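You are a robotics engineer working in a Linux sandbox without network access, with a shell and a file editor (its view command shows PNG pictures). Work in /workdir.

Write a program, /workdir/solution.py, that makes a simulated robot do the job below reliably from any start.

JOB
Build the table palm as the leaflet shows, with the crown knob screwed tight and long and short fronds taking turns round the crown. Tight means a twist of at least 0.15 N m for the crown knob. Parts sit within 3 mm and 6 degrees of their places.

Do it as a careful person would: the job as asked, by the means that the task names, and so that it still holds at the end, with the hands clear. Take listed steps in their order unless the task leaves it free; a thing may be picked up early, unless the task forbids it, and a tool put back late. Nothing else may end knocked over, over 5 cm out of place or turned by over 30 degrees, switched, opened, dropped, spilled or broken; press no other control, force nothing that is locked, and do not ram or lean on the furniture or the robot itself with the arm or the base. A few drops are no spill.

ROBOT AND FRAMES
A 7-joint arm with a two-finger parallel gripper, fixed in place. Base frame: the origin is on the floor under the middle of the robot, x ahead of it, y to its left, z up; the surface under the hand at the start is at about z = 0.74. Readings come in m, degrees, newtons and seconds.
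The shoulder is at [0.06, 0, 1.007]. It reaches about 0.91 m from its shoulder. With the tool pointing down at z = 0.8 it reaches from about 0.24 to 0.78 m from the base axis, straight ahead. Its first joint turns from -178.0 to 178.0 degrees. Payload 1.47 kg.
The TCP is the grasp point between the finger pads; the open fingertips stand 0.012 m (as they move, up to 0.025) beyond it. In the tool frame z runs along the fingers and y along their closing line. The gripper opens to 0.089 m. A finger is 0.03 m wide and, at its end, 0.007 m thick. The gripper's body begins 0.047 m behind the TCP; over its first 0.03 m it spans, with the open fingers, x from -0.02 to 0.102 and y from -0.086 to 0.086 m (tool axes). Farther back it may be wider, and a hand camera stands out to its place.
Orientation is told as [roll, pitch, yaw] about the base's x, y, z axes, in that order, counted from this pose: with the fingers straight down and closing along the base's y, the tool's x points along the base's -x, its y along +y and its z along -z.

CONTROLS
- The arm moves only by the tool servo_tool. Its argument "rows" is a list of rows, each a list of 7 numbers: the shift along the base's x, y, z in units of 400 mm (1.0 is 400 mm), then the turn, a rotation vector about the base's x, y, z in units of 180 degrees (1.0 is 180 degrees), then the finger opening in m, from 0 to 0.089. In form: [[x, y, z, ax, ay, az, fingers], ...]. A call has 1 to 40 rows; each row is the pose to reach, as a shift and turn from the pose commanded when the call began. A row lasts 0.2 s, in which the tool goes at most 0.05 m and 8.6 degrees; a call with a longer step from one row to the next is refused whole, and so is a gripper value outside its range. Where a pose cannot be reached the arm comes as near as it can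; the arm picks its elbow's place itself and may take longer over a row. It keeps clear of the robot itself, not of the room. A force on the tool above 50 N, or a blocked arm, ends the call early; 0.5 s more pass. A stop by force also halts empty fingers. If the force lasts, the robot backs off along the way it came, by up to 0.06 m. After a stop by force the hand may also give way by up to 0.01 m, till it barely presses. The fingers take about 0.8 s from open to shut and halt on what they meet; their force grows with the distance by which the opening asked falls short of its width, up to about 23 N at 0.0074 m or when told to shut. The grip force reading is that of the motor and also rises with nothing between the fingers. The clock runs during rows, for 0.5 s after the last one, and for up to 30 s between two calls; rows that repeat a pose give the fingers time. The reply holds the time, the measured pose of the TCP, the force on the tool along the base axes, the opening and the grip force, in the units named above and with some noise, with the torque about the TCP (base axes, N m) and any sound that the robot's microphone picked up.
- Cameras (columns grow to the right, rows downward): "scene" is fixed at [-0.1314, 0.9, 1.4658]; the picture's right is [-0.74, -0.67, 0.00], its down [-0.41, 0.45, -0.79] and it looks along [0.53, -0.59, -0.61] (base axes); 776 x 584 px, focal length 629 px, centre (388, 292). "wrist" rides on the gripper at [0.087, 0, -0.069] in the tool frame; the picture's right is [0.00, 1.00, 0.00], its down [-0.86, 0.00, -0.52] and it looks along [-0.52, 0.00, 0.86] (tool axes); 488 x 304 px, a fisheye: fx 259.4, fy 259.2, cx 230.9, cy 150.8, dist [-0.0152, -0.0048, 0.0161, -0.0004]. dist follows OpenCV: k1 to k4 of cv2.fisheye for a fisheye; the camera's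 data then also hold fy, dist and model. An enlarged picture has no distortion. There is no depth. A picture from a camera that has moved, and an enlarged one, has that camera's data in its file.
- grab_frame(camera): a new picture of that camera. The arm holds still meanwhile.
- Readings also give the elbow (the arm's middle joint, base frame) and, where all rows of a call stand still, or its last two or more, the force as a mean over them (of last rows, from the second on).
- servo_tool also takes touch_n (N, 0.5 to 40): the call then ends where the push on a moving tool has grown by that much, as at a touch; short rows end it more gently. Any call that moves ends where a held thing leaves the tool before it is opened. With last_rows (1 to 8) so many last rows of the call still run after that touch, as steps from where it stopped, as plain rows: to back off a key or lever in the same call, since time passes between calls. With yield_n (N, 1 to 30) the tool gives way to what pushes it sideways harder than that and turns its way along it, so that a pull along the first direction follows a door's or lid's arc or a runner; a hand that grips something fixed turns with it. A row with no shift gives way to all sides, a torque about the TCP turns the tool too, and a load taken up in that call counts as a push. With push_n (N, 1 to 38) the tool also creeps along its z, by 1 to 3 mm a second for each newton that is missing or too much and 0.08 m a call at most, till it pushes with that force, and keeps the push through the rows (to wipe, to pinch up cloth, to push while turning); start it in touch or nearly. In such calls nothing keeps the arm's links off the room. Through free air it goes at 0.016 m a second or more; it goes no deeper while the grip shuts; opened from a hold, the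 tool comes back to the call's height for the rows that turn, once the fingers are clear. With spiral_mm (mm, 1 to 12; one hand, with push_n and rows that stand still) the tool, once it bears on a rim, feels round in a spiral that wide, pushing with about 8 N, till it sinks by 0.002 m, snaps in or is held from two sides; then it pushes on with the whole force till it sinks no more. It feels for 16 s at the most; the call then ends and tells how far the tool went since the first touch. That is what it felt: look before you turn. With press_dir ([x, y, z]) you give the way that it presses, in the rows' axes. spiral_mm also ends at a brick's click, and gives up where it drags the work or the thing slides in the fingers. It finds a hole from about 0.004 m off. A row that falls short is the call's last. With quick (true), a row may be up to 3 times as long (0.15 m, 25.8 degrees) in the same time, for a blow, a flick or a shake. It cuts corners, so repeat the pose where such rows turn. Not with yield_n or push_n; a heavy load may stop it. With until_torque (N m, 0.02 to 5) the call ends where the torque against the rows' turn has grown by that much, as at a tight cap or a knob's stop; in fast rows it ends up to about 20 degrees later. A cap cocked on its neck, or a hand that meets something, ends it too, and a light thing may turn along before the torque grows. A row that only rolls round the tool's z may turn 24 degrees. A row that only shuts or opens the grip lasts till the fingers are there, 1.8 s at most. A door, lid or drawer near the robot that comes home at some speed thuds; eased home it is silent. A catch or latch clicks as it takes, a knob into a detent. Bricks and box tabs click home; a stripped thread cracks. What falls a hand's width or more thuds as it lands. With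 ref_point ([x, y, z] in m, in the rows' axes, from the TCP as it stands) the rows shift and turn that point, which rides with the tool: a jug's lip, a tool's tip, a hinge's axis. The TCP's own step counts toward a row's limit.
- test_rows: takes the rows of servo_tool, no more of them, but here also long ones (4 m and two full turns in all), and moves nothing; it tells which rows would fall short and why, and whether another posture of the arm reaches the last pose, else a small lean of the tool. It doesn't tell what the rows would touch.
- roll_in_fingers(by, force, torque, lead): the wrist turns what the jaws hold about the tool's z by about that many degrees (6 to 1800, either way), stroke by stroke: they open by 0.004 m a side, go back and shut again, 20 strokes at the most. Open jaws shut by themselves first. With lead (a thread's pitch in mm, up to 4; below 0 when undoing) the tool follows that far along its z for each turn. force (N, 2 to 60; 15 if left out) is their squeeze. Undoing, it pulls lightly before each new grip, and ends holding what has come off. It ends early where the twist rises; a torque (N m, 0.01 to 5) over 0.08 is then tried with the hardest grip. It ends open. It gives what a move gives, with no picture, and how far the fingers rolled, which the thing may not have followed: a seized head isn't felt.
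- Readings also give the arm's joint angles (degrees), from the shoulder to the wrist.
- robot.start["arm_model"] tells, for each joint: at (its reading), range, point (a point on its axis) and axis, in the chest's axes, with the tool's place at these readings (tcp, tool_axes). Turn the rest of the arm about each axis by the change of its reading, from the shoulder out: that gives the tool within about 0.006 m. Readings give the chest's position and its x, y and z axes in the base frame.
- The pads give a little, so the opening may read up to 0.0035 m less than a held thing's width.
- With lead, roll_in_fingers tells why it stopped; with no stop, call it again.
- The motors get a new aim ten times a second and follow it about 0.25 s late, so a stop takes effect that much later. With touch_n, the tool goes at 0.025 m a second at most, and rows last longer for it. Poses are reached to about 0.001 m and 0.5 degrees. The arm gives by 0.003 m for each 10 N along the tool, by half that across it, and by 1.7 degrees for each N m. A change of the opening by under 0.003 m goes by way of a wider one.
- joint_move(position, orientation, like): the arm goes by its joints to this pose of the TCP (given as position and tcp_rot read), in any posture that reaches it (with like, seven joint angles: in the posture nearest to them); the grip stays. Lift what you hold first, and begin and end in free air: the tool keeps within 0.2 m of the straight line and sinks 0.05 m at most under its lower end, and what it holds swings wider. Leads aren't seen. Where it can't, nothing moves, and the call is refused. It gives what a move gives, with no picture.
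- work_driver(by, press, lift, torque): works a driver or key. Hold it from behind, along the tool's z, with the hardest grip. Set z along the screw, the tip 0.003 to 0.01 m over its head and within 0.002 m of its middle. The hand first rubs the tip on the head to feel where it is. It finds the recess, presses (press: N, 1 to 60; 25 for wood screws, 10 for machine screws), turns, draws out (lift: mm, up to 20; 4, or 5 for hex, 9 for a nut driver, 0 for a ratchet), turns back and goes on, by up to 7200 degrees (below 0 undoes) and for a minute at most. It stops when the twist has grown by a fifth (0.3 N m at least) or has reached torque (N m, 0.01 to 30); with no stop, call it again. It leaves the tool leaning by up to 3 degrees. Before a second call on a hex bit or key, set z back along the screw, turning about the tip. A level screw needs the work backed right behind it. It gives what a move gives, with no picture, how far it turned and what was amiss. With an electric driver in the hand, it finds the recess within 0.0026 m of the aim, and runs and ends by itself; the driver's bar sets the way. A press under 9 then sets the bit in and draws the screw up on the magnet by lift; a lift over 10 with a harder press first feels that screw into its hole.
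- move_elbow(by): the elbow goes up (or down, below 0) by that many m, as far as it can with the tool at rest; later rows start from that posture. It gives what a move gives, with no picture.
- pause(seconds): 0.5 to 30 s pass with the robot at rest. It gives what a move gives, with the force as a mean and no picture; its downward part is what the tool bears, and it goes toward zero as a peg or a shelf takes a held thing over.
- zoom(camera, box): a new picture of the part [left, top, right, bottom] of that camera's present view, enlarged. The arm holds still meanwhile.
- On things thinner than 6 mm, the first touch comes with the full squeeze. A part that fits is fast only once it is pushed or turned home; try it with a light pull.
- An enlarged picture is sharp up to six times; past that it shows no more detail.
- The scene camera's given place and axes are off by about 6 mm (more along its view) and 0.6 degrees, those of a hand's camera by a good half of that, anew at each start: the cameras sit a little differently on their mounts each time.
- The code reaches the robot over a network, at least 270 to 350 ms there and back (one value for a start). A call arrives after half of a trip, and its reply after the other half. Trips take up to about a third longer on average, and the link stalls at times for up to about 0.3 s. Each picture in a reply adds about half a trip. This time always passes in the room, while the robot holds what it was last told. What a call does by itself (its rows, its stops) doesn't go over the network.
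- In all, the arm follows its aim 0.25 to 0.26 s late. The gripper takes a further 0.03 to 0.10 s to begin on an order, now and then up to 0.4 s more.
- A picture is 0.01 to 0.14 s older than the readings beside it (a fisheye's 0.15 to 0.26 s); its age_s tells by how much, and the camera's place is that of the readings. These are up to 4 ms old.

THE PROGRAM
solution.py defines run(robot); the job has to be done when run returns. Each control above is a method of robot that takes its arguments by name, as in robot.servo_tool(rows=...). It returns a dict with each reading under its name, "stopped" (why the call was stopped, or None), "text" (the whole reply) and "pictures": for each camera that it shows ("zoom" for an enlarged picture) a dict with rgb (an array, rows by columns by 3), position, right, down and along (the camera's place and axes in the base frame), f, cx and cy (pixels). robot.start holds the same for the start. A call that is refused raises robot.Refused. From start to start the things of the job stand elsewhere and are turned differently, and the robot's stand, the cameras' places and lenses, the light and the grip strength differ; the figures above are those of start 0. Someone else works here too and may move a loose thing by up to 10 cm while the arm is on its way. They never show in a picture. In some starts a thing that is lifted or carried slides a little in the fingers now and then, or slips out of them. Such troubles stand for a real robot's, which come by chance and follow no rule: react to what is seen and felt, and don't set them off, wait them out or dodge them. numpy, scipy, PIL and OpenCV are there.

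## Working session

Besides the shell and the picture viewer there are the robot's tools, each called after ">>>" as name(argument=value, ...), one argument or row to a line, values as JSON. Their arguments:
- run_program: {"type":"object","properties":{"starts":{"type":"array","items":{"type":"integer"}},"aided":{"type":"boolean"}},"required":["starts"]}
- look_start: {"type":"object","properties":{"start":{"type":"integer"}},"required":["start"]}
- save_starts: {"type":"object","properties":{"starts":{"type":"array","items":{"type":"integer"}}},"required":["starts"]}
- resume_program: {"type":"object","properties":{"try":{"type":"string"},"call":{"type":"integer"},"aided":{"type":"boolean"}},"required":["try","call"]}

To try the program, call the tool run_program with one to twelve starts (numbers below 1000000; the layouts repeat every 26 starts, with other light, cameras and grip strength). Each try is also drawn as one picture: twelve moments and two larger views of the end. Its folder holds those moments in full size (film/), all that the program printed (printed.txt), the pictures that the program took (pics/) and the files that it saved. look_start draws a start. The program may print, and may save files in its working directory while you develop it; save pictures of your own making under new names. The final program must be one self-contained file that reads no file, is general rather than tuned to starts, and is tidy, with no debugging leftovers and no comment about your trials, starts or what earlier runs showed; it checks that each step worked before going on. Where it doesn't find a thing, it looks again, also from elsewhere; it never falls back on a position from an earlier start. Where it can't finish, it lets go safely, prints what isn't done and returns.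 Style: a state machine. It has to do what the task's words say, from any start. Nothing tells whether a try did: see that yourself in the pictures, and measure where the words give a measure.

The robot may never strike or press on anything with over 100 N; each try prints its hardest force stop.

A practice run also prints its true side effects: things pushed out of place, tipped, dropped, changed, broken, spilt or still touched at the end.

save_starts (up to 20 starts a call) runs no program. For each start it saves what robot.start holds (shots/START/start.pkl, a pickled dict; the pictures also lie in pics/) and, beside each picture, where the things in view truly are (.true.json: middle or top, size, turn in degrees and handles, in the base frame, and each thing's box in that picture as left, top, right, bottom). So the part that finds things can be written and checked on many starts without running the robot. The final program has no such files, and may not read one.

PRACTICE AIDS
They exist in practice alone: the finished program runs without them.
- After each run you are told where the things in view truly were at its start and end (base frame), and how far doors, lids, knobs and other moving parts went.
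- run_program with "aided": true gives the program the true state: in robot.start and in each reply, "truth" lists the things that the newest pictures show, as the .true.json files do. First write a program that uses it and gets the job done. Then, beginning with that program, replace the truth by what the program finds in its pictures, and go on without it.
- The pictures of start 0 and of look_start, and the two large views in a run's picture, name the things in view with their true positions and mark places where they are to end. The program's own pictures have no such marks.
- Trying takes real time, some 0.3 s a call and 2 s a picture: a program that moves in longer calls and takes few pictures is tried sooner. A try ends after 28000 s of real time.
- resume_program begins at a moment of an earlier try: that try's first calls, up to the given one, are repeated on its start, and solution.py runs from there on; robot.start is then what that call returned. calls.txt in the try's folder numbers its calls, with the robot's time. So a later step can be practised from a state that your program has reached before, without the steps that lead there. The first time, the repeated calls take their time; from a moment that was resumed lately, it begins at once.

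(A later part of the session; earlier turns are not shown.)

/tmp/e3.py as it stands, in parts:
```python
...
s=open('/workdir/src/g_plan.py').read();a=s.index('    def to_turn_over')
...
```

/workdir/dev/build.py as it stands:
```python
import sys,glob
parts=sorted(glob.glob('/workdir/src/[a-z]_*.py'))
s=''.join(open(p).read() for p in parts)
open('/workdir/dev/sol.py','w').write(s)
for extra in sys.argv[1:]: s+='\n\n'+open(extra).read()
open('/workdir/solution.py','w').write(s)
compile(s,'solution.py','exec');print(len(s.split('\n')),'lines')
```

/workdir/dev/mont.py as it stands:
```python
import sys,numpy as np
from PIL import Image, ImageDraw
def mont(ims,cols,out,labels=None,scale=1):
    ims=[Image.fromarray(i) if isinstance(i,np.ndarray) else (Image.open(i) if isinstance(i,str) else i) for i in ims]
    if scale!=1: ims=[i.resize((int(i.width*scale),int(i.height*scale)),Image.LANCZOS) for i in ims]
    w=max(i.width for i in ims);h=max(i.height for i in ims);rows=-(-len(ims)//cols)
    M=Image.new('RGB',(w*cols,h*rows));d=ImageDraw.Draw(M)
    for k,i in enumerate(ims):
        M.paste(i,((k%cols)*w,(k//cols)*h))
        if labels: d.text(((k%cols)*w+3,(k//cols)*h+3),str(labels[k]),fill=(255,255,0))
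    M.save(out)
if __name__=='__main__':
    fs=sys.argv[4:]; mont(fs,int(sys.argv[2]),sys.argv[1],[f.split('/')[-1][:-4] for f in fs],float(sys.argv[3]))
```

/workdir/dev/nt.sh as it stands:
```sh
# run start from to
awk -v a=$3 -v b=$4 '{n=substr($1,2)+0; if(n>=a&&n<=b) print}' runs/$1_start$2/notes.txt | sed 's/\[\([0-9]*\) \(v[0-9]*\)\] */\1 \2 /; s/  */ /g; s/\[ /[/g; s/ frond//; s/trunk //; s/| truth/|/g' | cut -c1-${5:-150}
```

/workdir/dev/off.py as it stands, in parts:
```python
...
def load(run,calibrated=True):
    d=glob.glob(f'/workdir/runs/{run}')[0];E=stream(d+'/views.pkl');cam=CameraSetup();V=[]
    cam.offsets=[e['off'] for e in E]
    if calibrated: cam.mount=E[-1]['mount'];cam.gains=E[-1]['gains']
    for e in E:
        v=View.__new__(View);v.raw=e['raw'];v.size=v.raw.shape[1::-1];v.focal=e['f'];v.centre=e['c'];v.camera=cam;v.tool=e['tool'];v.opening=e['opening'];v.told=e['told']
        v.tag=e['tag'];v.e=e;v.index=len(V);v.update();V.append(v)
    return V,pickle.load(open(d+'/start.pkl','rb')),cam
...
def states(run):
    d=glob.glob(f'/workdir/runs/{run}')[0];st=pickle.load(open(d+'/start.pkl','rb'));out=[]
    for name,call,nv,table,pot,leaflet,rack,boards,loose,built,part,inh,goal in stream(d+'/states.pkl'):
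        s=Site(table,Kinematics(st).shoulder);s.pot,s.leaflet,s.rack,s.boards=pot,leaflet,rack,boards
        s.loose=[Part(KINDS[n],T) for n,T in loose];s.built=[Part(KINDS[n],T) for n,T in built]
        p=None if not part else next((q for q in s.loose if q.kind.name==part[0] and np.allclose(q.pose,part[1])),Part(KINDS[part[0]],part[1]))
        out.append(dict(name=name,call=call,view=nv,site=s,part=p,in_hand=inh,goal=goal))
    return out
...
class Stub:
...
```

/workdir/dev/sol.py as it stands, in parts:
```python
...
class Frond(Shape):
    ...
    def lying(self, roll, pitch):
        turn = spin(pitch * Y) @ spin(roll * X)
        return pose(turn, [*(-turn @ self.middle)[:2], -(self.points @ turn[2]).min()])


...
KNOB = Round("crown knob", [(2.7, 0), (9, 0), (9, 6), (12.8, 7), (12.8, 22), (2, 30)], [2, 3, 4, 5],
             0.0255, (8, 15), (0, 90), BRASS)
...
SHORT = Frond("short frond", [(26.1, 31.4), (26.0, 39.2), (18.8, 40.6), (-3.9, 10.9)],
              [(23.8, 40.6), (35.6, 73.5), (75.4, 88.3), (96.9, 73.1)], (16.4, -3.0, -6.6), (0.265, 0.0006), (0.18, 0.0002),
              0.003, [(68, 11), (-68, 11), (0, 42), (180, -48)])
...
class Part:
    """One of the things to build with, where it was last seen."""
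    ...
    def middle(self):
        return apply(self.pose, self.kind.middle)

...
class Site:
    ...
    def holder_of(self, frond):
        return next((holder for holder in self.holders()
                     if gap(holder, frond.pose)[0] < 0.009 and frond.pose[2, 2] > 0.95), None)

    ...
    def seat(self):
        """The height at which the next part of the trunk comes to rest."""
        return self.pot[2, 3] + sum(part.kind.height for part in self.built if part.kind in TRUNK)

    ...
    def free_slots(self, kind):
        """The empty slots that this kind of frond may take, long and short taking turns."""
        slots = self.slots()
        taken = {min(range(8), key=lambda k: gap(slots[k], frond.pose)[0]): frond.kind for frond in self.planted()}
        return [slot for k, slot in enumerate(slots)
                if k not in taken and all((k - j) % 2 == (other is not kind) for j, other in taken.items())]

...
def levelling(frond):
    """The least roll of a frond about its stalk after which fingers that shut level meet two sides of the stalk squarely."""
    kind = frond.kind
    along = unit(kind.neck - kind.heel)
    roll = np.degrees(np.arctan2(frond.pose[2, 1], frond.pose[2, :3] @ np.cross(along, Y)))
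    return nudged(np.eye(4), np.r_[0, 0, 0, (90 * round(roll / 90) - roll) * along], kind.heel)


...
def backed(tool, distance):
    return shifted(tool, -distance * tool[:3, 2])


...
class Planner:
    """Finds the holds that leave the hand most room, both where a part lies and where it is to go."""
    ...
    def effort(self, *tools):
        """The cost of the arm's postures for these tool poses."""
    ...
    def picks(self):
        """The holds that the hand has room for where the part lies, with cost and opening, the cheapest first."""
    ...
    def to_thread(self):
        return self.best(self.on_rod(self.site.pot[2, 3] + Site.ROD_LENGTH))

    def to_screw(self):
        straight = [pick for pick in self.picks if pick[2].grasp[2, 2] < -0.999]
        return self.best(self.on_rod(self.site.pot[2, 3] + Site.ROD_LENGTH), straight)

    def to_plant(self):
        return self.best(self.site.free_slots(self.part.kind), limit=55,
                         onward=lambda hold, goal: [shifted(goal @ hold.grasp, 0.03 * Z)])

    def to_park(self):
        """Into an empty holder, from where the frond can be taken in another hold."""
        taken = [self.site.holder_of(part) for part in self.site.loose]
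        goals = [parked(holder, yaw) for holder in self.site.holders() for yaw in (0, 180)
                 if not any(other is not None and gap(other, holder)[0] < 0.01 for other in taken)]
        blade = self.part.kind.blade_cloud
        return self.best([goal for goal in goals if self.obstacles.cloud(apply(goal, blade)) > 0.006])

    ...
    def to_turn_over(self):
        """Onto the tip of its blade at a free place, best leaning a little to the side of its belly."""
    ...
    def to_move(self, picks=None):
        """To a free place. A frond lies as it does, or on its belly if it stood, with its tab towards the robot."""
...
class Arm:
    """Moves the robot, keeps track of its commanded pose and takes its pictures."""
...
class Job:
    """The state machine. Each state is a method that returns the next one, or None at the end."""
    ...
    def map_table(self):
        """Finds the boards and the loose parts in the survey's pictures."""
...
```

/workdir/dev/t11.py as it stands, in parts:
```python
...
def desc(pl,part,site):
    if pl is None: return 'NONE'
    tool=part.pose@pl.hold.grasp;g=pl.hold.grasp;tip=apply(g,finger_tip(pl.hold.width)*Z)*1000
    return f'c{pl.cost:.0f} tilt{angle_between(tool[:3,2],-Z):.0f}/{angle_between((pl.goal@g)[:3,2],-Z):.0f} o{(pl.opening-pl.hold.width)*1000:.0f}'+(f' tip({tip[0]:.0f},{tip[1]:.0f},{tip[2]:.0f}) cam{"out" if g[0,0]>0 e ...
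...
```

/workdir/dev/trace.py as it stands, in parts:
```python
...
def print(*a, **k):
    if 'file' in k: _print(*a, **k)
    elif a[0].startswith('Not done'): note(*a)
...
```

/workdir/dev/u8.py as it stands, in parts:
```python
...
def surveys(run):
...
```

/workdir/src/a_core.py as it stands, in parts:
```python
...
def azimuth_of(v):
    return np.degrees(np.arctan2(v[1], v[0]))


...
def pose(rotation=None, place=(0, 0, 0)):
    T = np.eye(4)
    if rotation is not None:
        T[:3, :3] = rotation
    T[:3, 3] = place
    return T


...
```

```bash
cd /workdir; cat src/h_arm.py src/f_site.py
```

```text
# ---------------------------------------------------------------- moving and looking

class Arm:
    """Moves the robot, keeps track of its commanded pose and takes its pictures."""
    ROW_SHIFT, ROW_TURN = 0.045, 8.2

    def __init__(self, robot):
        self.robot = robot
        self.joints_model = Kinematics(robot.start)
        self.lens = robot.start["pictures"]["wrist"]
        self.camera = CameraSetup()
        self.read(robot.start)
        self.aim = self.tool.copy()
        self.opening = WIDE_OPEN
        self.load = None

    def read(self, reply):
        self.reply = reply
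        self.tool = pose(Rotation.from_euler("xyz", reply["tcp_rot"], degrees=True).as_matrix() @ TOOL_DOWN,
                         reply["position"])
        self.joints = np.array(reply["joint angles"], float)
        self.width = reply["opening"]
        self.force = np.array(reply.get("mean force", reply["wrist_force"]), float)
        return reply

    def command(self, name, **arguments):
        """Calls a control that moves the tool in its own way."""
        try:
            self.read(getattr(self.robot, name)(**arguments))
        except self.robot.Refused as refusal:
            raise Trouble(f"{name} was refused: {refusal}")
        self.aim = self.tool.copy()
        if self.load is not None and (self.width < 0.003 or "held thing left" in (self.reply["stopped"] or "")):
            self.load = None
            raise Lost("the part has slipped out of the fingers")
        return self.reply

    def follow(self, poses, opening=None, **options):
        """Runs the tool through the poses, a row each. Returns why it stopped early, or None."""
        if opening is not None:
            self.opening = float(np.clip(opening, 0, WIDE_OPEN))
        for first in range(0, len(poses), 40):
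            part = poses[first:first + 40]
            rows = [[*((T[:3, 3] - self.aim[:3, 3]) / 0.4), *(rotvec_of(T[:3, :3] @ self.aim[:3, :3].T) / 180),
                     self.opening] for T in part]
            stopped = self.command("servo_tool", rows=np.round(rows, 6).tolist(), **options)["stopped"]
            if stopped:
                return stopped
            distance, angle = gap(self.tool, part[-1])
            if "push_n" in options or "yield_n" in options or distance > 0.008 or angle > 4:
                continue
            if np.linalg.norm(self.force) > 2.5:
                self.aim = part[-1].copy()
            elif distance < 0.0016 and angle < 0.8:
                self.aim = blend(part[-1], self.tool, 0.3)
        return None

    def line(self, goal, step=ROW_SHIFT, rest=0, **options):
        """A straight move. Returns why it stopped early, or None."""
        distance, angle = gap(self.aim, goal)
        count = int(max(distance / step, angle / self.ROW_TURN)) + 1
        return self.follow([blend(self.aim, goal, (i + 1) / count) for i in range(count)] + [goal] * rest, **options)

    def settle(self, goal):
        for _ in range(2):
            distance, angle = gap(self.tool, goal)
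            if distance < 0.0006 and angle < 0.35:
                break
            self.line(goal, rest=1)

    def grip(self, opening):
        self.follow([self.aim] * 2, opening)

    def ease_grip(self):
        """Holds on so lightly that the load can turn between the pads."""
        self.grip(self.width - 0.0022)

    def weight(self):
        """What the hand bears."""
        self.command("pause", seconds=1.5)
        return -self.force[2]

    def outline(self):
        """Points of the hand and its load, in the tool frame."""
        corners = hand_corners(self.width).reshape(-1, 3)
        return corners if self.load is None else np.vstack([corners, self.load])

    def clearance(self, obstacles, tool, joints=None):
        """The least distance of the hand, its load and the arm from the obstacles."""
        clear = obstacles.hand(tool, self.width)
        if self.load is not None:
            clear = min(clear, obstacles.cloud(apply(tool, self.load)))
        if joints is not None:
            clear = min(clear, obstacles.cloud(self.joints_model.links(joints), obstacles.LINK_RADIUS))
        return clear

    def raised(self, tool, joints, height):
        """Joints that lift the tool to this height, drawing it in where the reach ends."""
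        if tool[2, 3] >= height:
            return joints
        inward = unit((self.joints_model.shoulder - tool[:3, 3]) * [1, 1, 0])
        for draw in (0, 0.04, 0.09, 0.15):
            found = self.joints_model.solve(shifted(tool, Z * (height - tool[2, 3]) + inward * draw), joints)
            if found is not None:
                return found
        return None

    def rows_along(self, corners):
        """Joints and poses along straight lines in joint space, as far apart as rows may be."""
        path, last = [], self.aim
        for a, b in zip(corners, corners[1:]):
            done = 0.0
            while done < 1 and np.abs(b - a).max() > 1e-6:
                share = min(1 - done, 14 / np.abs(b - a).max())
                while True:
                    joints = a + (done + share) * (b - a)
                    tool = self.joints_model.forward(joints)[0]
                    distance, angle = gap(last, tool)
                    excess = max(distance / self.ROW_SHIFT, angle / self.ROW_TURN)
                    if excess <= 1:
                        break
                    share *= 0.97 / excess
                path.append((joints, tool))
                done, last = done + share + 1e-9, tool
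        return path

    def ways(self, now, goal, posture, obstacles):
        """Ways to the goal as corners in joint space: first those high enough even if things were moved, the low ones first."""
        def is_high(joints):
            points = apply(self.joints_model.forward(joints)[0], self.outline())
            return (points[:, 2] > obstacles.canopy(points)).all()

        wariness = (False,) if gap(self.aim, goal)[0] < 0.05 else (True, False)
        for aside, wary in itertools.product((0, 0.04, 0.09), wariness):
            tools = [shifted(T, aside * obstacles.way_out(T[:3, 3])) for T in (self.aim, goal)]
            low = [self.joints_model.solve(T, joints) for T, joints in zip(tools, (now, posture))]
            for height in (0, 0.82, 0.85, 0.89, 0.94, 1.0, 1.04, 1.08, 1.13, 1.2):
                high = [None if joints is None else self.raised(T, joints, height) for T, joints in zip(tools, low)]
                if all(joints is not None for joints in high) and (not wary or all(map(is_high, np.linspace(*high, 9)))):
                    yield [now, low[0], *high, low[1], posture]

    def route(self, goal, posture, obstacles):
        """The first way to the goal that keeps well clear of the obstacles, else the one with most room, else None."""
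        now = self.joints_model.solve(self.aim, self.joints)
        ends = [(T, self.clearance(obstacles, T)) for T in (self.aim, goal)]

        def room(joints, tool):
            need = min([0.025] + [clear - 0.002 + 0.15 * gap(T, tool)[0] for T, clear in ends])
            return 1 + (self.clearance(obstacles, tool, joints) - need) / max(need, 0.005)

        best, most = None, 0.2
        for corners in self.ways(self.joints if now is None else now, goal, posture, obstacles):
            path = self.rows_along(corners)
            halves = [((a[0] + b[0]) / 2, blend(a[1], b[1], 0.5)) for a, b in zip(path, path[1:])]
            least = np.inf
            for point in path + halves:
                least = min(least, room(*point))
                if least <= most:
                    break
            else:
                best, most = [tool for _, tool in path] + [goal], least
            if most >= 1:
                break
        return best

    def travel(self, goal, obstacles):
        """Goes to the goal round the obstacles. Returns False where it finds no way."""
        posture = self.joints_model.posture(goal)
        if posture is None:
            return False
        for attempt in range(3):
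            path = self.route(goal, posture, obstacles)
            if path is None:
                return False
            stopped = self.follow(path)
            if not stopped and 0.003 < gap(self.tool, goal)[0] < 0.015:
                self.follow([self.aim])
                self.line(goal, rest=1)
            distance, angle = gap(self.tool, goal)
            if distance < 0.004 and angle < 2:
                return True
            if stopped and np.linalg.norm(self.force) > 8:
                self.line(shifted(self.aim, 0.03 * unit(self.force)))
                raise Trouble("the hand met something on its way")
            if attempt < 2:
                self.change_posture(attempt)
        return False

    def change_posture(self, thoroughly):
        """Frees an arm that has run into the end of a joint."""
        posture = self.joints_model.posture(self.tool)
        if thoroughly and posture is not None and self.tool[2, 3] > 1.1:
            angles = Rotation.from_matrix(self.tool[:3, :3] @ TOOL_DOWN).as_euler("xyz", degrees=True)
            self.command("joint_move", position=self.tool[:3, 3].tolist(), orientation=angles.tolist(),
                         like=posture.tolist())
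        else:
            self.command("move_elbow", by=0.15)

    def pixel(self, tool, target):
        """Where the target lies in the fisheye picture, and how far away."""
        ray = apply(inverse(tool @ CAMERA), target)
        off_axis = np.arctan2(np.hypot(*ray[:2]), ray[2])
        return self.lens["f"] * off_axis * unit(ray[:2]) + [self.lens["cx"], self.lens["cy"]], np.linalg.norm(ray)

    def shoot(self, target, radius):
        """An enlarged wrist picture of a ball round the target."""
        self.follow([self.aim])
        centre, distance = self.pixel(self.tool, target)
        size = np.array(self.lens["rgb"].shape[1::-1])
        half = max(self.lens["f"] * np.arctan2(radius, distance), 30)
        centre = np.clip(centre, [half, 12], size - [half, 12])
        reach = np.minimum(half, np.minimum(centre, size - centre))
        try:
            reply = self.robot.zoom(camera="wrist", box=np.r_[centre - reach, centre + reach].round().astype(int).tolist())
        except self.robot.Refused as refusal:
            raise Trouble(f"zoom was refused: {refusal}")
        return View(reply["pictures"]["zoom"], self.camera, self.tool, self.width)

    def eye_pose(self, target, eye, side, bearing=17.0):
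        """The tool pose with the camera at the eye, on this side of the hand, and the target clear of the fingers."""
        out, ray = heading(side), target - eye
        pitch = np.degrees(np.arctan2(ray @ out, -ray[2])) + bearing
        rotation = frame(heading(side, pitch - 90), out)
        return pose(rotation, eye - rotation @ CAMERA[:3, 3])

    def look(self, target, radius, obstacles, distance=0.28, slant=20, apart=()):
        """Goes to the nearest pose with a free view of the target and takes a picture.

        The line of sight leans by about the slant and differs from those of the views in apart.
        """
        own = hand_corners(self.width)[:12].reshape(-1, 3)
        own = unit((own if self.load is None else np.vstack([own, self.load])) - CAMERA[:3, 3])
        size = np.array(self.lens["rgb"].shape[1::-1])
        outward = azimuth_of(target - self.joints_model.shoulder)
        sides = [azimuth_of(self.aim[:3, 0])] + [outward + turn for turn in range(-135, 136, 45)]
        options = []
        for around, (further, lean) in itertools.product(range(0, 360, 30), ((0, 1), (0.1, 1), (0.04, 1.6), (0.06, 0.5))):
            direction = heading(outward + around, 90 - slant * lean)
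            spread = min([angle_between(direction, view.eye - target) for view in apart] + [90])
            eye = target + (distance + further) * direction
            cost = 60 * obstacles.hides(eye, target, radius / 2) + 30 * further + 5 * abs(lean - 1) + max(1.6 * slant - spread, 0)
            for side, bearing in itertools.product(sides, (17, 28)):
                tool = self.eye_pose(target, eye, side, bearing)
                spot, _ = self.pixel(tool, target)
                ray = unit(apply(inverse(tool), target) - CAMERA[:3, 3])
                free = np.arccos((own @ ray).max()) * (distance + further) / radius
                if (spot > 25).all() and (spot < size - 25).all():
                    shift, turn = gap(self.aim, tool)
                    options.append((cost + max(shift / 0.06, turn / 11) + abs(wrap(side - outward)) / 40
                                    + 60 * max(0.8 - free, 0), tool))
        tools = (tool for _, tool in sorted(options, key=lambda option: option[0])
                 if all(self.clearance(obstacles, shifted(tool, rise * Z)) > 0.025 for rise in (0, 0.05, 0.1, 0.15))
                 and self.joints_model.is_easy(tool))
        for tool in itertools.islice(tools, 8):
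            if self.travel(tool, obstacles):
                return self.shoot(target, radius)
        raise Trouble("no place to look from")


# ---------------------------------------------------------------- what stands on the table

class Site:
    """All that is known of the table and the things on it."""
    ROD_RADIUS, ROD_LENGTH, STUD_LENGTH = 0.005, 0.184, 0.013

    def __init__(self, table, shoulder):
        self.table, self.shoulder = table, shoulder
        self.pot = self.leaflet = self.rack = None
        self.boards, self.loose, self.built = [], [], []

    def floor(self, points):
        """The height of what lies under each point: the table, a board or the gravel."""
        heights = np.full(len(points), self.table)
        for T, size in self.boards:
            heights[(np.abs(apply(inverse(T), points)[:, :2]) < np.array(size) / 2).all(1)] = T[2, 3]
        heights[np.linalg.norm(points[:, :2] - self.pot[:2, 3], axis=1) < GRAVEL_RADIUS] = self.pot[2, 3]
        return heights

    def inside(self, points):
        """How far each point lies within the part of the table that the boards, the pot and the leaflet mark out."""
        marks = [apply(T, box(*size, 0, 0)) for T, size in self.boards] + [apply(self.pot, circle(POT_RADIUS))]
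        if self.leaflet is not None:
            marks.append(apply(self.leaflet, box(0, SHEET_WIDTH, 0, 0)))
        sides = ConvexHull(np.vstack(marks)[:, :2]).equations
        return -(points[:, :2] @ sides[:, :2].T + sides[:, 2]).max(1)

    def holders(self):
        return [] if self.rack is None else [self.rack @ pose(None, place) for place in HOLDERS]

    def holder_of(self, frond):
        return next((holder for holder in self.holders()
                     if gap(holder, frond.pose)[0] < 0.009 and frond.pose[2, 2] > 0.95), None)

    def pot_bodies(self):
        return [apply(self.pot, lathed((60, -38), (76, -4), (76, 0))),
                apply(self.pot, lathed((5, 0), (5, 1000 * self.ROD_LENGTH)))]

    def leaflet_bodies(self):
        if self.leaflet is None:
            return []
        front = sheet_points((0, SHEET_LENGTH), (-SHEET_WIDTH / 2, SHEET_WIDTH / 2))
        return [apply(self.leaflet, np.vstack([front, front * [1.4, 1, 0]]))]

    def fixtures(self):
        """Bodies of all that is not there to be picked up."""
        holders = [apply(holder, box(*HOLDER_SIZE, -HOLDER_HEIGHT, 0)) for holder in self.holders()]
        return self.pot_bodies() + self.leaflet_bodies() + holders + [body for part in self.built for body in part.bodies]

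    def move_pot(self, T):
        for part in self.built:
            part.pose = shifted(part.pose, T[:3, 3] - self.pot[:3, 3])
        self.pot = T

    def set_rack(self, T):
        """Of the two ways round, takes the one with more fronds in the holders, else the one nearer to the last."""
        def fit(candidate):
            self.rack = candidate
            return sum(self.holder_of(part) is not None for part in self.loose if part.kind in (LONG, SHORT)), candidate[:3, 0] @ last

        last = X if self.rack is None else self.rack[:3, 0]
        self.rack = max(T, T @ pose(spin(180 * Z)), key=fit)

    def move_rack(self, by):
        self.rack[:3, 3] += by

    def move_crown(self, T):
        """The pot and all that is built go along with the crown."""
        move = T @ inverse(self.crown().pose)
        self.pot = move @ self.pot
        for part in self.built:
            part.pose = move @ part.pose

    def seat(self):
        """The height at which the next part of the trunk comes to rest."""
        return self.pot[2, 3] + sum(part.kind.height for part in self.built if part.kind in TRUNK)

    def planted(self):
        return [part for part in self.built if isinstance(part.kind, Frond)]

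    def crown(self):
        return next(part for part in self.built if part.kind is CROWN)

    def slots(self):
        return [self.crown().pose @ slot for slot in SLOTS]

    def free_slots(self, kind):
        """The empty slots that this kind of frond may take, long and short taking turns."""
        slots = self.slots()
        taken = {min(range(8), key=lambda k: gap(slots[k], frond.pose)[0]): frond.kind for frond in self.planted()}
        return [slot for k, slot in enumerate(slots)
                if k not in taken and all((k - j) % 2 == (other is not kind) for j, other in taken.items())]

    def canopy(self, points):
        """Heights that are safe even if someone has moved the pot or a part."""
        heights = np.full(len(points), self.table + (0.04 if self.loose else 0.115))
        tops = [(part.middle, 0.1 + part.kind.reach, apply(part.pose, part.kind.points)[:, 2].max()) for part in self.loose]
        if self.pot is not None:
            tops.append((self.pot[:3, 3], 0.25 if self.planted() else 0.135,
                         max([self.pot[2, 3] + self.ROD_LENGTH] + [part.cloud[:, 2].max() for part in self.built])))
        for middle, radius, top in tops:
            heights = np.maximum(heights, (top + 0.008) * (np.linalg.norm(points[:, :2] - middle[:2], axis=1) < radius))
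        return heights

    def obstacles(self, without=None):
        column = np.vstack([circle(0.07, z, 24) for z in np.arange(0.75, 1.11, 0.02)]) + self.shoulder * [1, 1, 0]
        clouds = [(column, 0.01)]
        if self.pot is None:
            return Obstacles(clouds, lambda points: self.table + 0.235, self.canopy)
        bowl = np.vstack([circle(r, 0, 80) for r in np.arange(POT_RADIUS, 0, -0.008)] + [circle(0.07, -0.018, 80)])
        clouds += [(apply(self.pot, bowl), 0.002),
                   (apply(self.pot, grid([0], [0], np.arange(0, self.ROD_LENGTH, 0.004))), self.ROD_RADIUS)]
        if self.leaflet is not None:
            sheet = sheet_points(np.linspace(0, SHEET_LENGTH, 20), np.linspace(-SHEET_WIDTH / 2, SHEET_WIDTH / 2, 28))
            clouds.append((apply(self.leaflet, np.vstack([sheet, sheet[::3] * [1.4, 1, 0]])), 0.012))
        for T, (length, width) in self.boards:
            rim = grid(np.linspace(-0.5, 0.5, 61), np.linspace(-0.5, 0.5, 61), [0])
            clouds.append((apply(T, rim[np.abs(rim).max(1) == 0.5] * [length, width, 0] - 0.003 * Z), 0.001))
        block = grid(*(np.linspace(-side / 2, side / 2, 6) for side in HOLDER_SIZE), (0, -0.008))
        clouds += [(apply(holder, block), 0.0) for holder in self.holders()]
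        clouds += [(part.cloud, 0.0) for part in self.loose + self.built if part is not without]
        return Obstacles(clouds, self.floor, self.canopy)

    def covers(self, part=None):
        """Bodies that may hide this part, or be taken for it."""
        in_pot = part in self.loose and self.floor(part.middle[None])[0] == self.pot[2, 3]
        return self.pot_bodies()[int(in_pot):] + self.leaflet_bodies() + [
            body for other in self.loose + self.built
            if other is not part and (part is None or np.linalg.norm(other.middle - part.middle) < 0.25)
            for body in other.bodies]
```

```bash
cd /workdir; cat dev/s4.py dev/t11.py; cat dev/off.py; cat dev/u8.py | head -40
```

```text
from off import *
from t11 import scene,desc
ims=[]
for s in map(int,sys.argv[1:]):
    site,arm,V,st=scene(s);out=[]
    k=[p for p in site.loose if p.kind is KNOB]
    if k:
        P=Planner(arm,site,k[0],[]);pl=P.to_move();out.append('knob '+desc(pl,k[0],site))
    for kind in TRUNK+[KNOB]:
        c=[p for p in site.loose if p.kind is kind]
        if c: site.loose.remove(c[0])
        site.built.append(Part(kind,pose(None,[*site.pot[:2,3],site.seat()])))
    for k in (0,2,4): site.built.append(Part(LONG,site.slots()[k]))
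    part=min([p for p in site.loose if p.kind is LONG],key=lambda p:p.pose[2,2])
    if part.pose[2,2]>0: 
        part.pose=pose(spin(40*Z),[*Planner(arm,site,part,[]).free_places(.07,1)[0]])@LONG.rests[1]
    P=Planner(arm,site,part,[]);t=time.time();pl=P.to_turn_over();out.append('turn '+desc(pl,part,site)+f' {time.time()-t:.0f}s')
    im=np.full((400,250,3),255,np.uint8);px=lambda p:(int((p[0]-.1)*300),int((0.85-p[1])*300))
    g=grid(np.arange(.1,.93,.004),np.arange(-.48,.85,.004),[0]);ins=site.inside(g);fl=site.floor(g)
    for q,a,b in zip(g,ins,fl):
        if a>0: cv2.circle(im,px(q),1,(200,200,120) if b>.741 else (220,220,220),-1)
    for q in site.obstacles().points: cv2.circle(im,px(q),0,(0,120,0),-1)
    for q in P.free_places(.07,4): cv2.circle(im,px(q),3,(255,0,0),-1)
    if pl: cv2.circle(im,px(pl.goal[:3,3]),3,(0,0,255),-1)
    ims.append(im);print(s,out,flush=True)
mont(ims,6,f'/workdir/pics/m{sys.argv[1]}.png',labels=sys.argv[1:])
from off import *
from t9 import things,mksite
import os
class FakeArm: pass
def scene(s):
    V,st,cam=load(f'011_start{s}');vs=V[:11]
    fn=f'scene{s}.pkl'
    names={k.name:k for k in TRUNK+[KNOB,LONG,SHORT]}
    if not os.path.exists(fn):
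        site=mksite(vs,st);R=find_rings(vs,site,Field(*WORK_AREA,0.0015));site.loose=R;cov=site.covers()
        site.loose=R+find_knobs(vs,site,Field(*WORK_AREA,0.002),cov)+find_fronds(vs,site,Field(*WORK_AREA,0.004),cov)
        pickle.dump((site.pot,site.leaflet,site.rack,site.boards,[(p.kind.name,p.pose) for p in site.loose]),open(fn,'wb'))
    site=Site(.74,Kinematics(st).shoulder);site.pot,site.leaflet,site.rack,site.boards,L=pickle.load(open(fn,'rb'))
    site.loose=[Part(names[n],T) for n,T in L];arm=FakeArm();arm.joints_model=Kinematics(st)
    return site,arm,V,st
def desc(pl,part,site):
    if pl is None: return 'NONE'
    tool=part.pose@pl.hold.grasp;g=pl.hold.grasp;tip=apply(g,finger_tip(pl.hold.width)*Z)*1000
    return f'c{pl.cost:.0f} tilt{angle_between(tool[:3,2],-Z):.0f}/{angle_between((pl.goal@g)[:3,2],-Z):.0f} o{(pl.opening-pl.hold.width)*1000:.0f}'+(f' tip({tip[0]:.0f},{tip[1]:.0f},{tip[2]:.0f}) cam{"out" if g[0,0]>0 else "in"} zx{g[0,2]:.1f}' if isinstance(part.kind,Frond) else '')
if __name__=='__main__':
  for s in map(int,sys.argv[1:]):
    site,arm,V,st=scene(s);out=[];t0=time.time()
    for kind in TRUNK+[KNOB]+[LONG]*4+[SHORT]*4:
        c=[p for p in site.loose if p.kind is kind]
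        if not c: out.append('missing '+kind.name);continue
        part=max(c,key=lambda p:site.holder_of(p) is None);P=Planner(arm,site,part,[])
        pl=P.to_screw() if kind is KNOB else P.to_plant() if isinstance(kind,Frond) else P.to_thread()
        r=np.linalg.norm((part.middle-site.shoulder)[:2])
        if isinstance(kind,Frond) or pl is None or pl.cost>8: out.append(f"{kind.name[:5]} r{r:.2f} {'H' if site.holder_of(part) is not None else 'up%.1f'%part.pose[2,2]} "+desc(pl,part,site)+('' if pl else ' park '+(desc(P.to_park(),part,site) if isinstance(kind,Frond) else '')+' move '+desc(P.to_move(),part,site)))
        site.loose.remove(part)
        site.built.append(Part(kind,(pl.goal if pl else site.free_slots(kind)[0]) if isinstance(kind,Frond) else pose(None,[*site.pot[:2,3],site.seat()])))
    print(s,f'{time.time()-t0:.0f}s','\n   '.join(out),flush=True)
import sys;sys.path.insert(0,'/workdir/dev')
from sol import *
import pickle,time,json,glob
from mont import mont
np.set_printoptions(precision=4,suppress=True,linewidth=200)
def old(s):
    D=pickle.load(open(f'/workdir/runs/009_start{s}/log.pkl','rb'));cam=CameraSetup();V=[]
    for e in D['log']:
        if e['cam']=='wrist':
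            v=View(e['pic'],cam,pose(e['R'],e['p']),e['opening']);v.tag=e['tag'];V.append(v)
    for v in V: v.update()
    return V,D,cam
def stream(path):
    out=[]
    with open(path,'rb') as f:
        while True:
            try: out.append(pickle.load(f))
            except EOFError: return out
def load(run,calibrated=True):
    d=glob.glob(f'/workdir/runs/{run}')[0];E=stream(d+'/views.pkl');cam=CameraSetup();V=[]
    cam.offsets=[e['off'] for e in E]
    if calibrated: cam.mount=E[-1]['mount'];cam.gains=E[-1]['gains']
    for e in E:
        v=View.__new__(View);v.raw=e['raw'];v.size=v.raw.shape[1::-1];v.focal=e['f'];v.centre=e['c'];v.camera=cam;v.tool=e['tool'];v.opening=e['opening'];v.told=e['told']
        v.tag=e['tag'];v.e=e;v.index=len(V);v.update();V.append(v)
    return V,pickle.load(open(d+'/start.pkl','rb')),cam
KINDS={k.name:k for k in TRUNK+[KNOB,LONG,SHORT]}
def states(run):
    d=glob.glob(f'/workdir/runs/{run}')[0];st=pickle.load(open(d+'/start.pkl','rb'));out=[]
    for name,call,nv,table,pot,leaflet,rack,boards,loose,built,part,inh,goal in stream(d+'/states.pkl'):
        s=Site(table,Kinematics(st).shoulder);s.pot,s.leaflet,s.rack,s.boards=pot,leaflet,rack,boards
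        s.loose=[Part(KINDS[n],T) for n,T in loose];s.built=[Part(KINDS[n],T) for n,T in built]
        p=None if not part else next((q for q in s.loose if q.kind.name==part[0] and np.allclose(q.pose,part[1])),Part(KINDS[part[0]],part[1]))
        out.append(dict(name=name,call=call,view=nv,site=s,part=p,in_hand=inh,goal=goal))
    return out
def overlay(v,pts=(),size=None,colour=(255,0,0),gamma=1):
    im=(255*(v.raw/255)**gamma).astype(np.uint8).copy()
    for P in pts:
        for q in v.project(P): cv2.circle(im,tuple(int(x) for x in q.clip(-999,999).round()),1,colour,-1)
    return im
def outline(v,kind,T,im=None,colour=(255,0,0)):
    im=v.raw.copy() if im is None else im
    c,_=cv2.findContours(np.uint8(v.draw(kind.bodies(T))),cv2.RETR_LIST,cv2.CHAIN_APPROX_NONE);cv2.drawContours(im,c,-1,colour,1);return im
import re
def calls(run):
    C={}
    for l in open(glob.glob(f'/workdir/runs/{run}')[0]+'/calls.log'):
        m=re.search(r"t ([\d.]+) (\[.*?\]) (\[.*?\]) F (\[.*?\]) M (\[.*?\]) w (\S+)",l)
        if m: C[int(l.split()[0])]=(pose(Rotation.from_euler('xyz',eval(m[3]),degrees=True).as_matrix()@TOOL_DOWN,eval(m[2])),np.array(eval(m[4])),float(m[6]),l)
    return C
class Stub:
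    Refused=KeyError
    def __init__(s,st): s.start=st
def arm_at(st,v,tool=None,width=None):
    a=Arm(Stub(st));a.tool=v.tool.copy() if tool is None else tool;a.aim=a.tool.copy();a.joints=v.e['joints'].copy();a.width=v.opening if width is None else width;a.opening=a.width;return a
def state_at(S,call,name):
    return [s for s in S if s['call']<=call and s['name']==name][-1]
import sys;sys.path.insert(0,'/workdir/dev')
from off import *
import sol
def surveys(run):
    V,st,cam=load(run);S=states(run);out=[]
    for k,e in enumerate(S):
        if e['name']=='map_table':
            last=max(v.index for v in V[:e['view']] if v.tag=='survey');first=last
            while first>0 and V[first-1].tag=='survey' and last-first<10: first-=1
            site=S[min(k+1,len(S)-1)]['site']
            truth={}
            for v in V[first:last+1]:
                for t in v.e['truth']: truth[t['name'],tuple(np.round(t['centre'],2))]=t
            out.append((V[first:last+1],site,list(truth.values()),e['call']))
    return out
NAMES={'trunk section':SECTION,'trunk foot':FOOT,'coconut ring':COCONUTS,'slotted crown':CROWN,'crown knob':KNOB}
def report(run,vs,site,truth,call):
    t0=time.time();sol.DEBUG.clear();parts=find_rounds(vs,site,Field(*WORK_AREA,0.002));res=[]
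    T=[t for t in truth if t['name'] in NAMES and 0.7<t['centre'][2]<0.79 and np.linalg.norm(t['centre'][:2]-site.pot[:2,3])>0.01];used=[];qs=[]
    for t in T:
        c=[p for p in parts if np.linalg.norm(p.middle-t['centre'])<0.015]
        p=max(c,key=lambda p:p.quality,default=None);used+=c
        if p is None: res.append(f"MISS {t['name'][-4:]}{t['tilt']} {np.round(t['centre'],2)} {[round(f[0].quality,2) for F,pl in sol.DEBUG if np.linalg.norm(pl-t['centre'])<0.02 for f in F]}");continue
        tilt=angle_between(p.pose[:3,2],Z);bad=p.kind is not NAMES[t['name']] or min(abs(tilt-t['tilt']),abs(180-tilt-t['tilt']) if p.kind is COCONUTS else 99)>15
        qs.append(p.quality)
        if bad: res.append(f"BAD {t['name'][-4:]}{t['tilt']}>{p.kind.name[-4:]}{tilt:.0f} {p.quality:.2f}")
    other=[f"{p.kind.name[-4:]}{angle_between(p.pose[:3,2],Z):.0f} {p.quality:.2f}{np.round(p.middle[:2],2)}" for p in parts if p not in used]
    print(run,call,f'{time.time()-t0:.0f}s n{sum(len(F)>0 for F,_ in sol.DEBUG)}/{len(sol.DEBUG)} T{len(T)} q{min(qs,default=0):.2f}',', '.join(res),'|',', '.join(other[:6]),flush=True)
if __name__=='__main__':
  for run in sys.argv[2:]:
    A=surveys(run)
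    for s in (A if sys.argv[1]=='all' else [A[int(sys.argv[1])]]): report(run,*s)
```

```bash
cd /workdir; python dev/build.py dev/dbg.py dev/trace.py >/dev/null; python dev/build.py; cat > dev/v1.py <<'E'
import sys;sys.path.insert(0,'/workdir/dev')
from off import *
from t11 import desc
from u8 import surveys
def job_at(run,k=0):
    vs,site,truth,call=surveys(run)[k];st=pickle.load(open(f'/workdir/runs/{run}/start.pkl','rb'))
    j=Job(Stub(st));j.site=site;j.views=vs;j.calibrated=True
    if k==0: site.rack=None
    return j,truth
if __name__=='__main__':
  for run in sys.argv[1:]:
    j,truth=job_at(run);t0=time.time();j.map_table();site,arm=j.site,j.arm
    print(run,f'{time.time()-t0:.0f}s',sorted((p.kind.name.split()[0][:2]+p.kind.name.split()[-1][:2],round(float(p.quality),2)) for p in site.loose))
    out=[];t0=time.time()
    for kind in Job.STEPS:
        c=[p for p in site.loose if p.kind is kind]
        if not c: out.append('missing '+kind.name);site.built.append(Part(kind,site.free_slots(kind)[0] if isinstance(kind,Frond) else pose(None,[*site.pot[:2,3],site.seat()])));continue
        part=max(c,key=lambda p:site.holder_of(p) is not None);P=Planner(arm,site,part,[])
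        if isinstance(kind,Frond) and part.pose[2,2]<-.3: pl=P.to_turn_over();out.append('turn '+desc(pl,part,site));pl=None
        else:
          pl=P.to_screw() if kind is KNOB else P.to_plant() if isinstance(kind,Frond) else P.to_thread()
          r=np.linalg.norm((part.middle-site.shoulder)[:2])
          if pl is None or pl.cost>22: out.append(f"{kind.name[:7]} r{r:.2f} {'H' if site.holder_of(part) is not None else 'up%.1f'%part.pose[2,2]} "+desc(pl,part,site)[:16]+('' if pl else ' park '+(desc(P.to_park(),part,site)[:14] if isinstance(kind,Frond) else '')+' move '+desc(P.to_move(),part,site)[:14]))
        site.loose.remove(part)
        site.built.append(Part(kind,(pl.goal if pl else site.free_slots(kind)[0]) if isinstance(kind,Frond) else pose(None,[*site.pot[:2,3],site.seat()])))
    print('   ',f'{time.time()-t0:.0f}s',' | '.join(out),flush=True)
E
export OMP_NUM_THREADS=1; (timeout 560 python dev/v1.py 017_start{26,28,30,32} > /tmp/a.txt 2>&1 &  timeout 560 python dev/v1.py 017_start{29,34,36,35} > /tmp/b.txt 2>&1; wait); cat /tmp/a.txt /tmp/b.txt
```

```text
2469 lines
017_start26 67s [('cori', 0.95), ('crcr', 0.99), ('crkn', 0.9), ('lofr', 0.91), ('lofr', 0.93), ('lofr', 0.93), ('lofr', 0.93), ('shfr', 0.91), ('shfr', 0.93), ('shfr', 0.93), ('shfr', 0.94), ('trfo', 1.0), ('trse', 0.95), ('trse', 0.95), ('trse', 0.98), ('trse', 0.98)]
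    53s turn c6 tilt19/85 o16 tip(12,0,16) camin zx-0.0 | short f r0.27 H NONE park c13 tilt4/0 o1 move c13 tilt4/42 o | short f r0.27 up0.4 NONE park NONE move c22 tilt26/26  | short f r0.47 up0.3 NONE park c18 tilt32/58  move c14 tilt17/17 
017_start28 91s [('cori', 0.97), ('crcr', 1.0), ('crkn', 0.89), ('lofr', 0.92), ('lofr', 0.92), ('lofr', 0.93), ('lofr', 0.93), ('shfr', 0.91), ('shfr', 0.93), ('shfr', 0.93), ('shfr', 0.94), ('trfo', 0.93), ('trfo', 1.0), ('trse', 0.97), ('trse', 0.97), ('trse', 0.98), ('trse', 0.98)]
    47s crown k r0.21 up1.0 NONE park  move c4 tilt22/20 o | turn c9 tilt44/75 o16 tip(20,0,16) camout zx0.5 | short f r0.45 H c22 tilt16/20 o1 | short f r0.32 H c25 tilt6/10 o16 | short f r0.33 up0.3 NONE park c20 tilt37/58  move c13 tilt18/18 
017_start30 71s [('cori', 0.96), ('crcr', 1.0), ('crkn', 0.87), ('lofr', 0.93), ('lofr', 0.93), ('lofr', 0.93), ('lofr', 0.93), ('shfr', 0.89), ('shfr', 0.91), ('shfr', 0.93), ('shfr', 0.93), ('trfo', 0.99), ('trse', 0.96), ('trse', 0.98), ('trse', 0.98), ('trse', 0.98)]
    29s short f r0.42 H c23 tilt16/20 o1 | short f r0.67 up0.4 NONE park c28 tilt34/66  move c17 tilt28/28  | short f r0.46 up0.2 NONE park c20 tilt45/51  move c19 tilt45/45 
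017_start32 74s [('cori', 0.96), ('crcr', 1.0), ('crkn', 0.9), ('lofr', 0.92), ('lofr', 0.93), ('lofr', 0.93), ('lofr', 0.94), ('shfr', 0.92), ('shfr', 0.93), ('shfr', 0.94), ('shfr', 0.94), ('trfo', 0.99), ('trse', 0.97), ('trse', 0.98), ('trse', 0.98), ('trse', 0.99)]
    25s turn c13 tilt58/65 o16 tip(16,0,9) camout zx0.6 | short f r0.47 H c29 tilt26/30 o1 | short f r0.37 up0.4 NONE park c28 tilt46/51  move c28 tilt46/46  | short f r0.63 up0.4 NONE park NONE move c24 tilt27/27 
017_start29 53s [('cori', 0.96), ('crcr', 1.0), ('crkn', 0.91), ('lofr', 0.92), ('lofr', 0.93), ('lofr', 0.93), ('lofr', 0.93), ('shfr', 0.92), ('shfr', 0.92), ('shfr', 0.94), ('shfr', 0.94), ('trfo', 0.99), ('trse', 0.96), ('trse', 0.98), ('trse', 0.98), ('trse', 0.99)]
    37s short f r0.36 H c23 tilt6/10 o16 | short f r0.35 up0.4 NONE park c19 tilt39/58  move c17 tilt39/39 
017_start34 100s [('cori', 0.97), ('crcr', 1.0), ('crkn', 0.83), ('lofr', 0.92), ('lofr', 0.92), ('lofr', 0.93), ('lofr', 0.93), ('shfr', 0.91), ('shfr', 0.93), ('shfr', 0.94), ('shfr', 0.94), ('trfo', 0.98), ('trse', 0.92), ('trse', 0.98), ('trse', 0.98), ('trse', 1.0)]
    29s short f r0.41 H c31 tilt25/30 o1 | short f r0.26 H c32 tilt4/0 o16  | short f r0.36 up0.4 NONE park c21 tilt40/58  move c17 tilt29/29 
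017_start36 90s [('cori', 0.97), ('crcr', 0.93), ('crkn', 0.91), ('lofr', 0.92), ('lofr', 0.93), ('lofr', 0.93), ('lofr', 0.93), ('shfr', 0.92), ('shfr', 0.93), ('shfr', 0.93), ('shfr', 0.94), ('trfo', 1.0), ('trse', 0.97), ('trse', 0.98), ('trse', 0.98), ('trse', 0.99)]
    26s turn c10 tilt27/85 o16 tip(16,0,16) camin zx0.2 | short f r0.32 H c26 tilt6/10 o16 | short f r0.46 H c24 tilt16/20 o1 | short f r0.24 up0.6 NONE park NONE move NONE
017_start35 73s [('cori', 0.97), ('crcr', 1.0), ('crkn', 0.86), ('lofr', 0.92), ('lofr', 0.93), ('lofr', 0.93), ('lofr', 0.93), ('shfr', 0.92), ('shfr', 0.92), ('shfr', 0.93), ('shfr', 0.94), ('trfo', 1.0), ('trse', 0.95), ('trse', 0.95), ('trse', 0.98), ('trse', 0.99)]
    31s turn c13 tilt19/85 o16 tip(12,0,16) camout zx-0.0 | short f r0.32 up0.4 NONE park c18 tilt36/58  move c16 tilt36/36 
```

```bash
cd /workdir; cat > dev/v2.py <<'E'
import sys;sys.path.insert(0,'/workdir/dev')
from off import *
from t11 import desc
S=states('017_start36');e=[s for s in S if s['name']=='choose'][0];site=e['site'];V,st,cam=load('017_start36');arm=Arm(Stub(st))
for p in site.loose: print(p.kind.name,p.middle.round(3),p.pose[2,:3].round(2),azimuth_of(p.pose[:3,0]).round(),site.holder_of(p) is not None)
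part=min([p for p in site.loose if p.kind is SHORT and site.holder_of(p) is None],key=lambda p:np.linalg.norm(p.middle[:2]))
site.loose=[part]
for tw in (np.eye(4),levelling(part)):
  P=Planner(arm,site,part,[],tw);print(len(P.picks),[ (round(c),round(P.effort(P.lying@h.grasp,backed(P.lying@h.grasp,.055)),1)) for c,o,h in P.picks[:400:20]])
  print(desc(P.to_park(),part,site),desc(P.to_move(),part,site))
print(site.pot[:3,3])
E
export OMP_NUM_THREADS=1; python dev/v2.py; bash dev/nt.sh 017 32 660 670; bash dev/nt.sh 017 32 870 885; cat dev/tb.sh
```

```text
trunk section [0.473 0.507 0.761] [0. 0. 1.] 0.0 False
crown [0.396 0.548 0.758] [0. 0. 1.] 0.0 False
trunk foot [0.562 0.399 0.752] [0. 0. 1.] 0.0 False
coconut ring [0.288 0.452 0.747] [0. 0. 1.] 0.0 False
trunk section [0.562 0.616 0.753] [0. 0. 1.] 0.0 False
trunk section [0.416 0.287 0.761] [0. 0. 1.] 0.0 False
trunk section [0.576 0.279 0.753] [0. 0. 1.] 0.0 False
crown knob [0.433 0.357 0.763] [0. 0. 1.] 0.0 False
short frond [0.285 0.079 0.74 ] [-0.39  0.72  0.58] 54.0 False
short frond [ 0.51  -0.153  0.793] [-0.07 -0.01  1.  ] -0.0 True
long frond [ 0.377 -0.341  0.757] [-0.23 -0.02  0.97] -154.0 False
short frond [ 0.37  -0.087  0.794] [-0.08 -0.    1.  ] -0.0 True
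short frond [ 0.51  -0.088  0.794] [-0.07 -0.01  1.  ] -0.0 True
long frond [ 0.382 -0.152  0.775] [-0.07  0.02  1.  ] -1.0 True
long frond [ 0.549 -0.341  0.767] [ 0.26  0.17 -0.95] -58.0 False
long frond [ 0.382 -0.023  0.774] [-0.07 -0.    1.  ] -0.0 True
0 []
NONE NONE
243 [(11, inf), (12, inf), (12, inf), (13, inf), (13, np.float64(1.3)), (13, inf), (14, np.float64(1.5)), (14, np.float64(14.0)), (16, np.float64(2.6)), (17, inf), (19, inf), (22, inf), (27, inf)]
c19 tilt45/58 o16 tip(11,4,19) camout zx-0.4 c15 tilt45/26 o16 tip(10,1,18) camout zx-0.4
[0.4921 0.139  0.7776]
660 v127 >> check_frond long t 1216.6
666 v129 crownfit (array([0.6, -0. , 0. ]), np.float64(-0.2), ' | d[0.2 0.3 0.2] yaw-54 tilt0', 'my yaw', np.float64(-8.9))
666 v129 planted q0.21 [1.7 6.9 6.6] [43.8 13.1 6.4] | d[-93.5 -68.4 2.6] yaw81 tilt3
666 v129 !! check_frond Lost the long is not seen in its place
666 v129 >> recover long t 1223.9
666 v129 >> survey long t 1223.9
870 v155 refit q0.94 moved 1.2 [434.2 -262.1 759.8] yaw65 tilt160.1 | d[0.3 0.4 -0.6] yaw66 tilt160
870 v155 >> pick long t 1541.1
870 v155 plan turn_over cost 12.2 tilt 59/65 tip [16. 0. 9.] x [0.8 0. -0.6] goal [429.5 449.9 866.1] yaw-30 tilt74.7
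873 v156 refit q0.92 moved 0.2 [434.1 -262.1 759.7] yaw66 tilt160.3 | d[0.1 0.5 -0.8] yaw66 tilt160
878 v156 width 0.0079
878 v156 >> lift long t 1559.1
881 v156 >> turn_over long t 1563.4
881 v156 !! turn_over Trouble there is no way to where the long is to go
881 v156 >> recover long t 1563.4
881 v156 >> set_down long t 1563.4
885 v156 press 2 part at [433.6 -261.7 759.6] off [-0.5 0.3 5.9] F [-0.4 -0.5 0.5]
for d in runs/$1_start*; do echo "== $d $(grep -c '>> survey' $d/notes.txt) surveys, $(tail -1 $d/notes.txt | cut -c1-60)"; grep -E '!!' $d/notes.txt | sed 's/\[\([0-9]*\) v[0-9]*\] !! /\1 /; s/ Lost / L /; s/ Trouble / T /; s/ the / /g; s/trunk //' | cut -c1-70 | tr '\n' ';' ; echo; done
```

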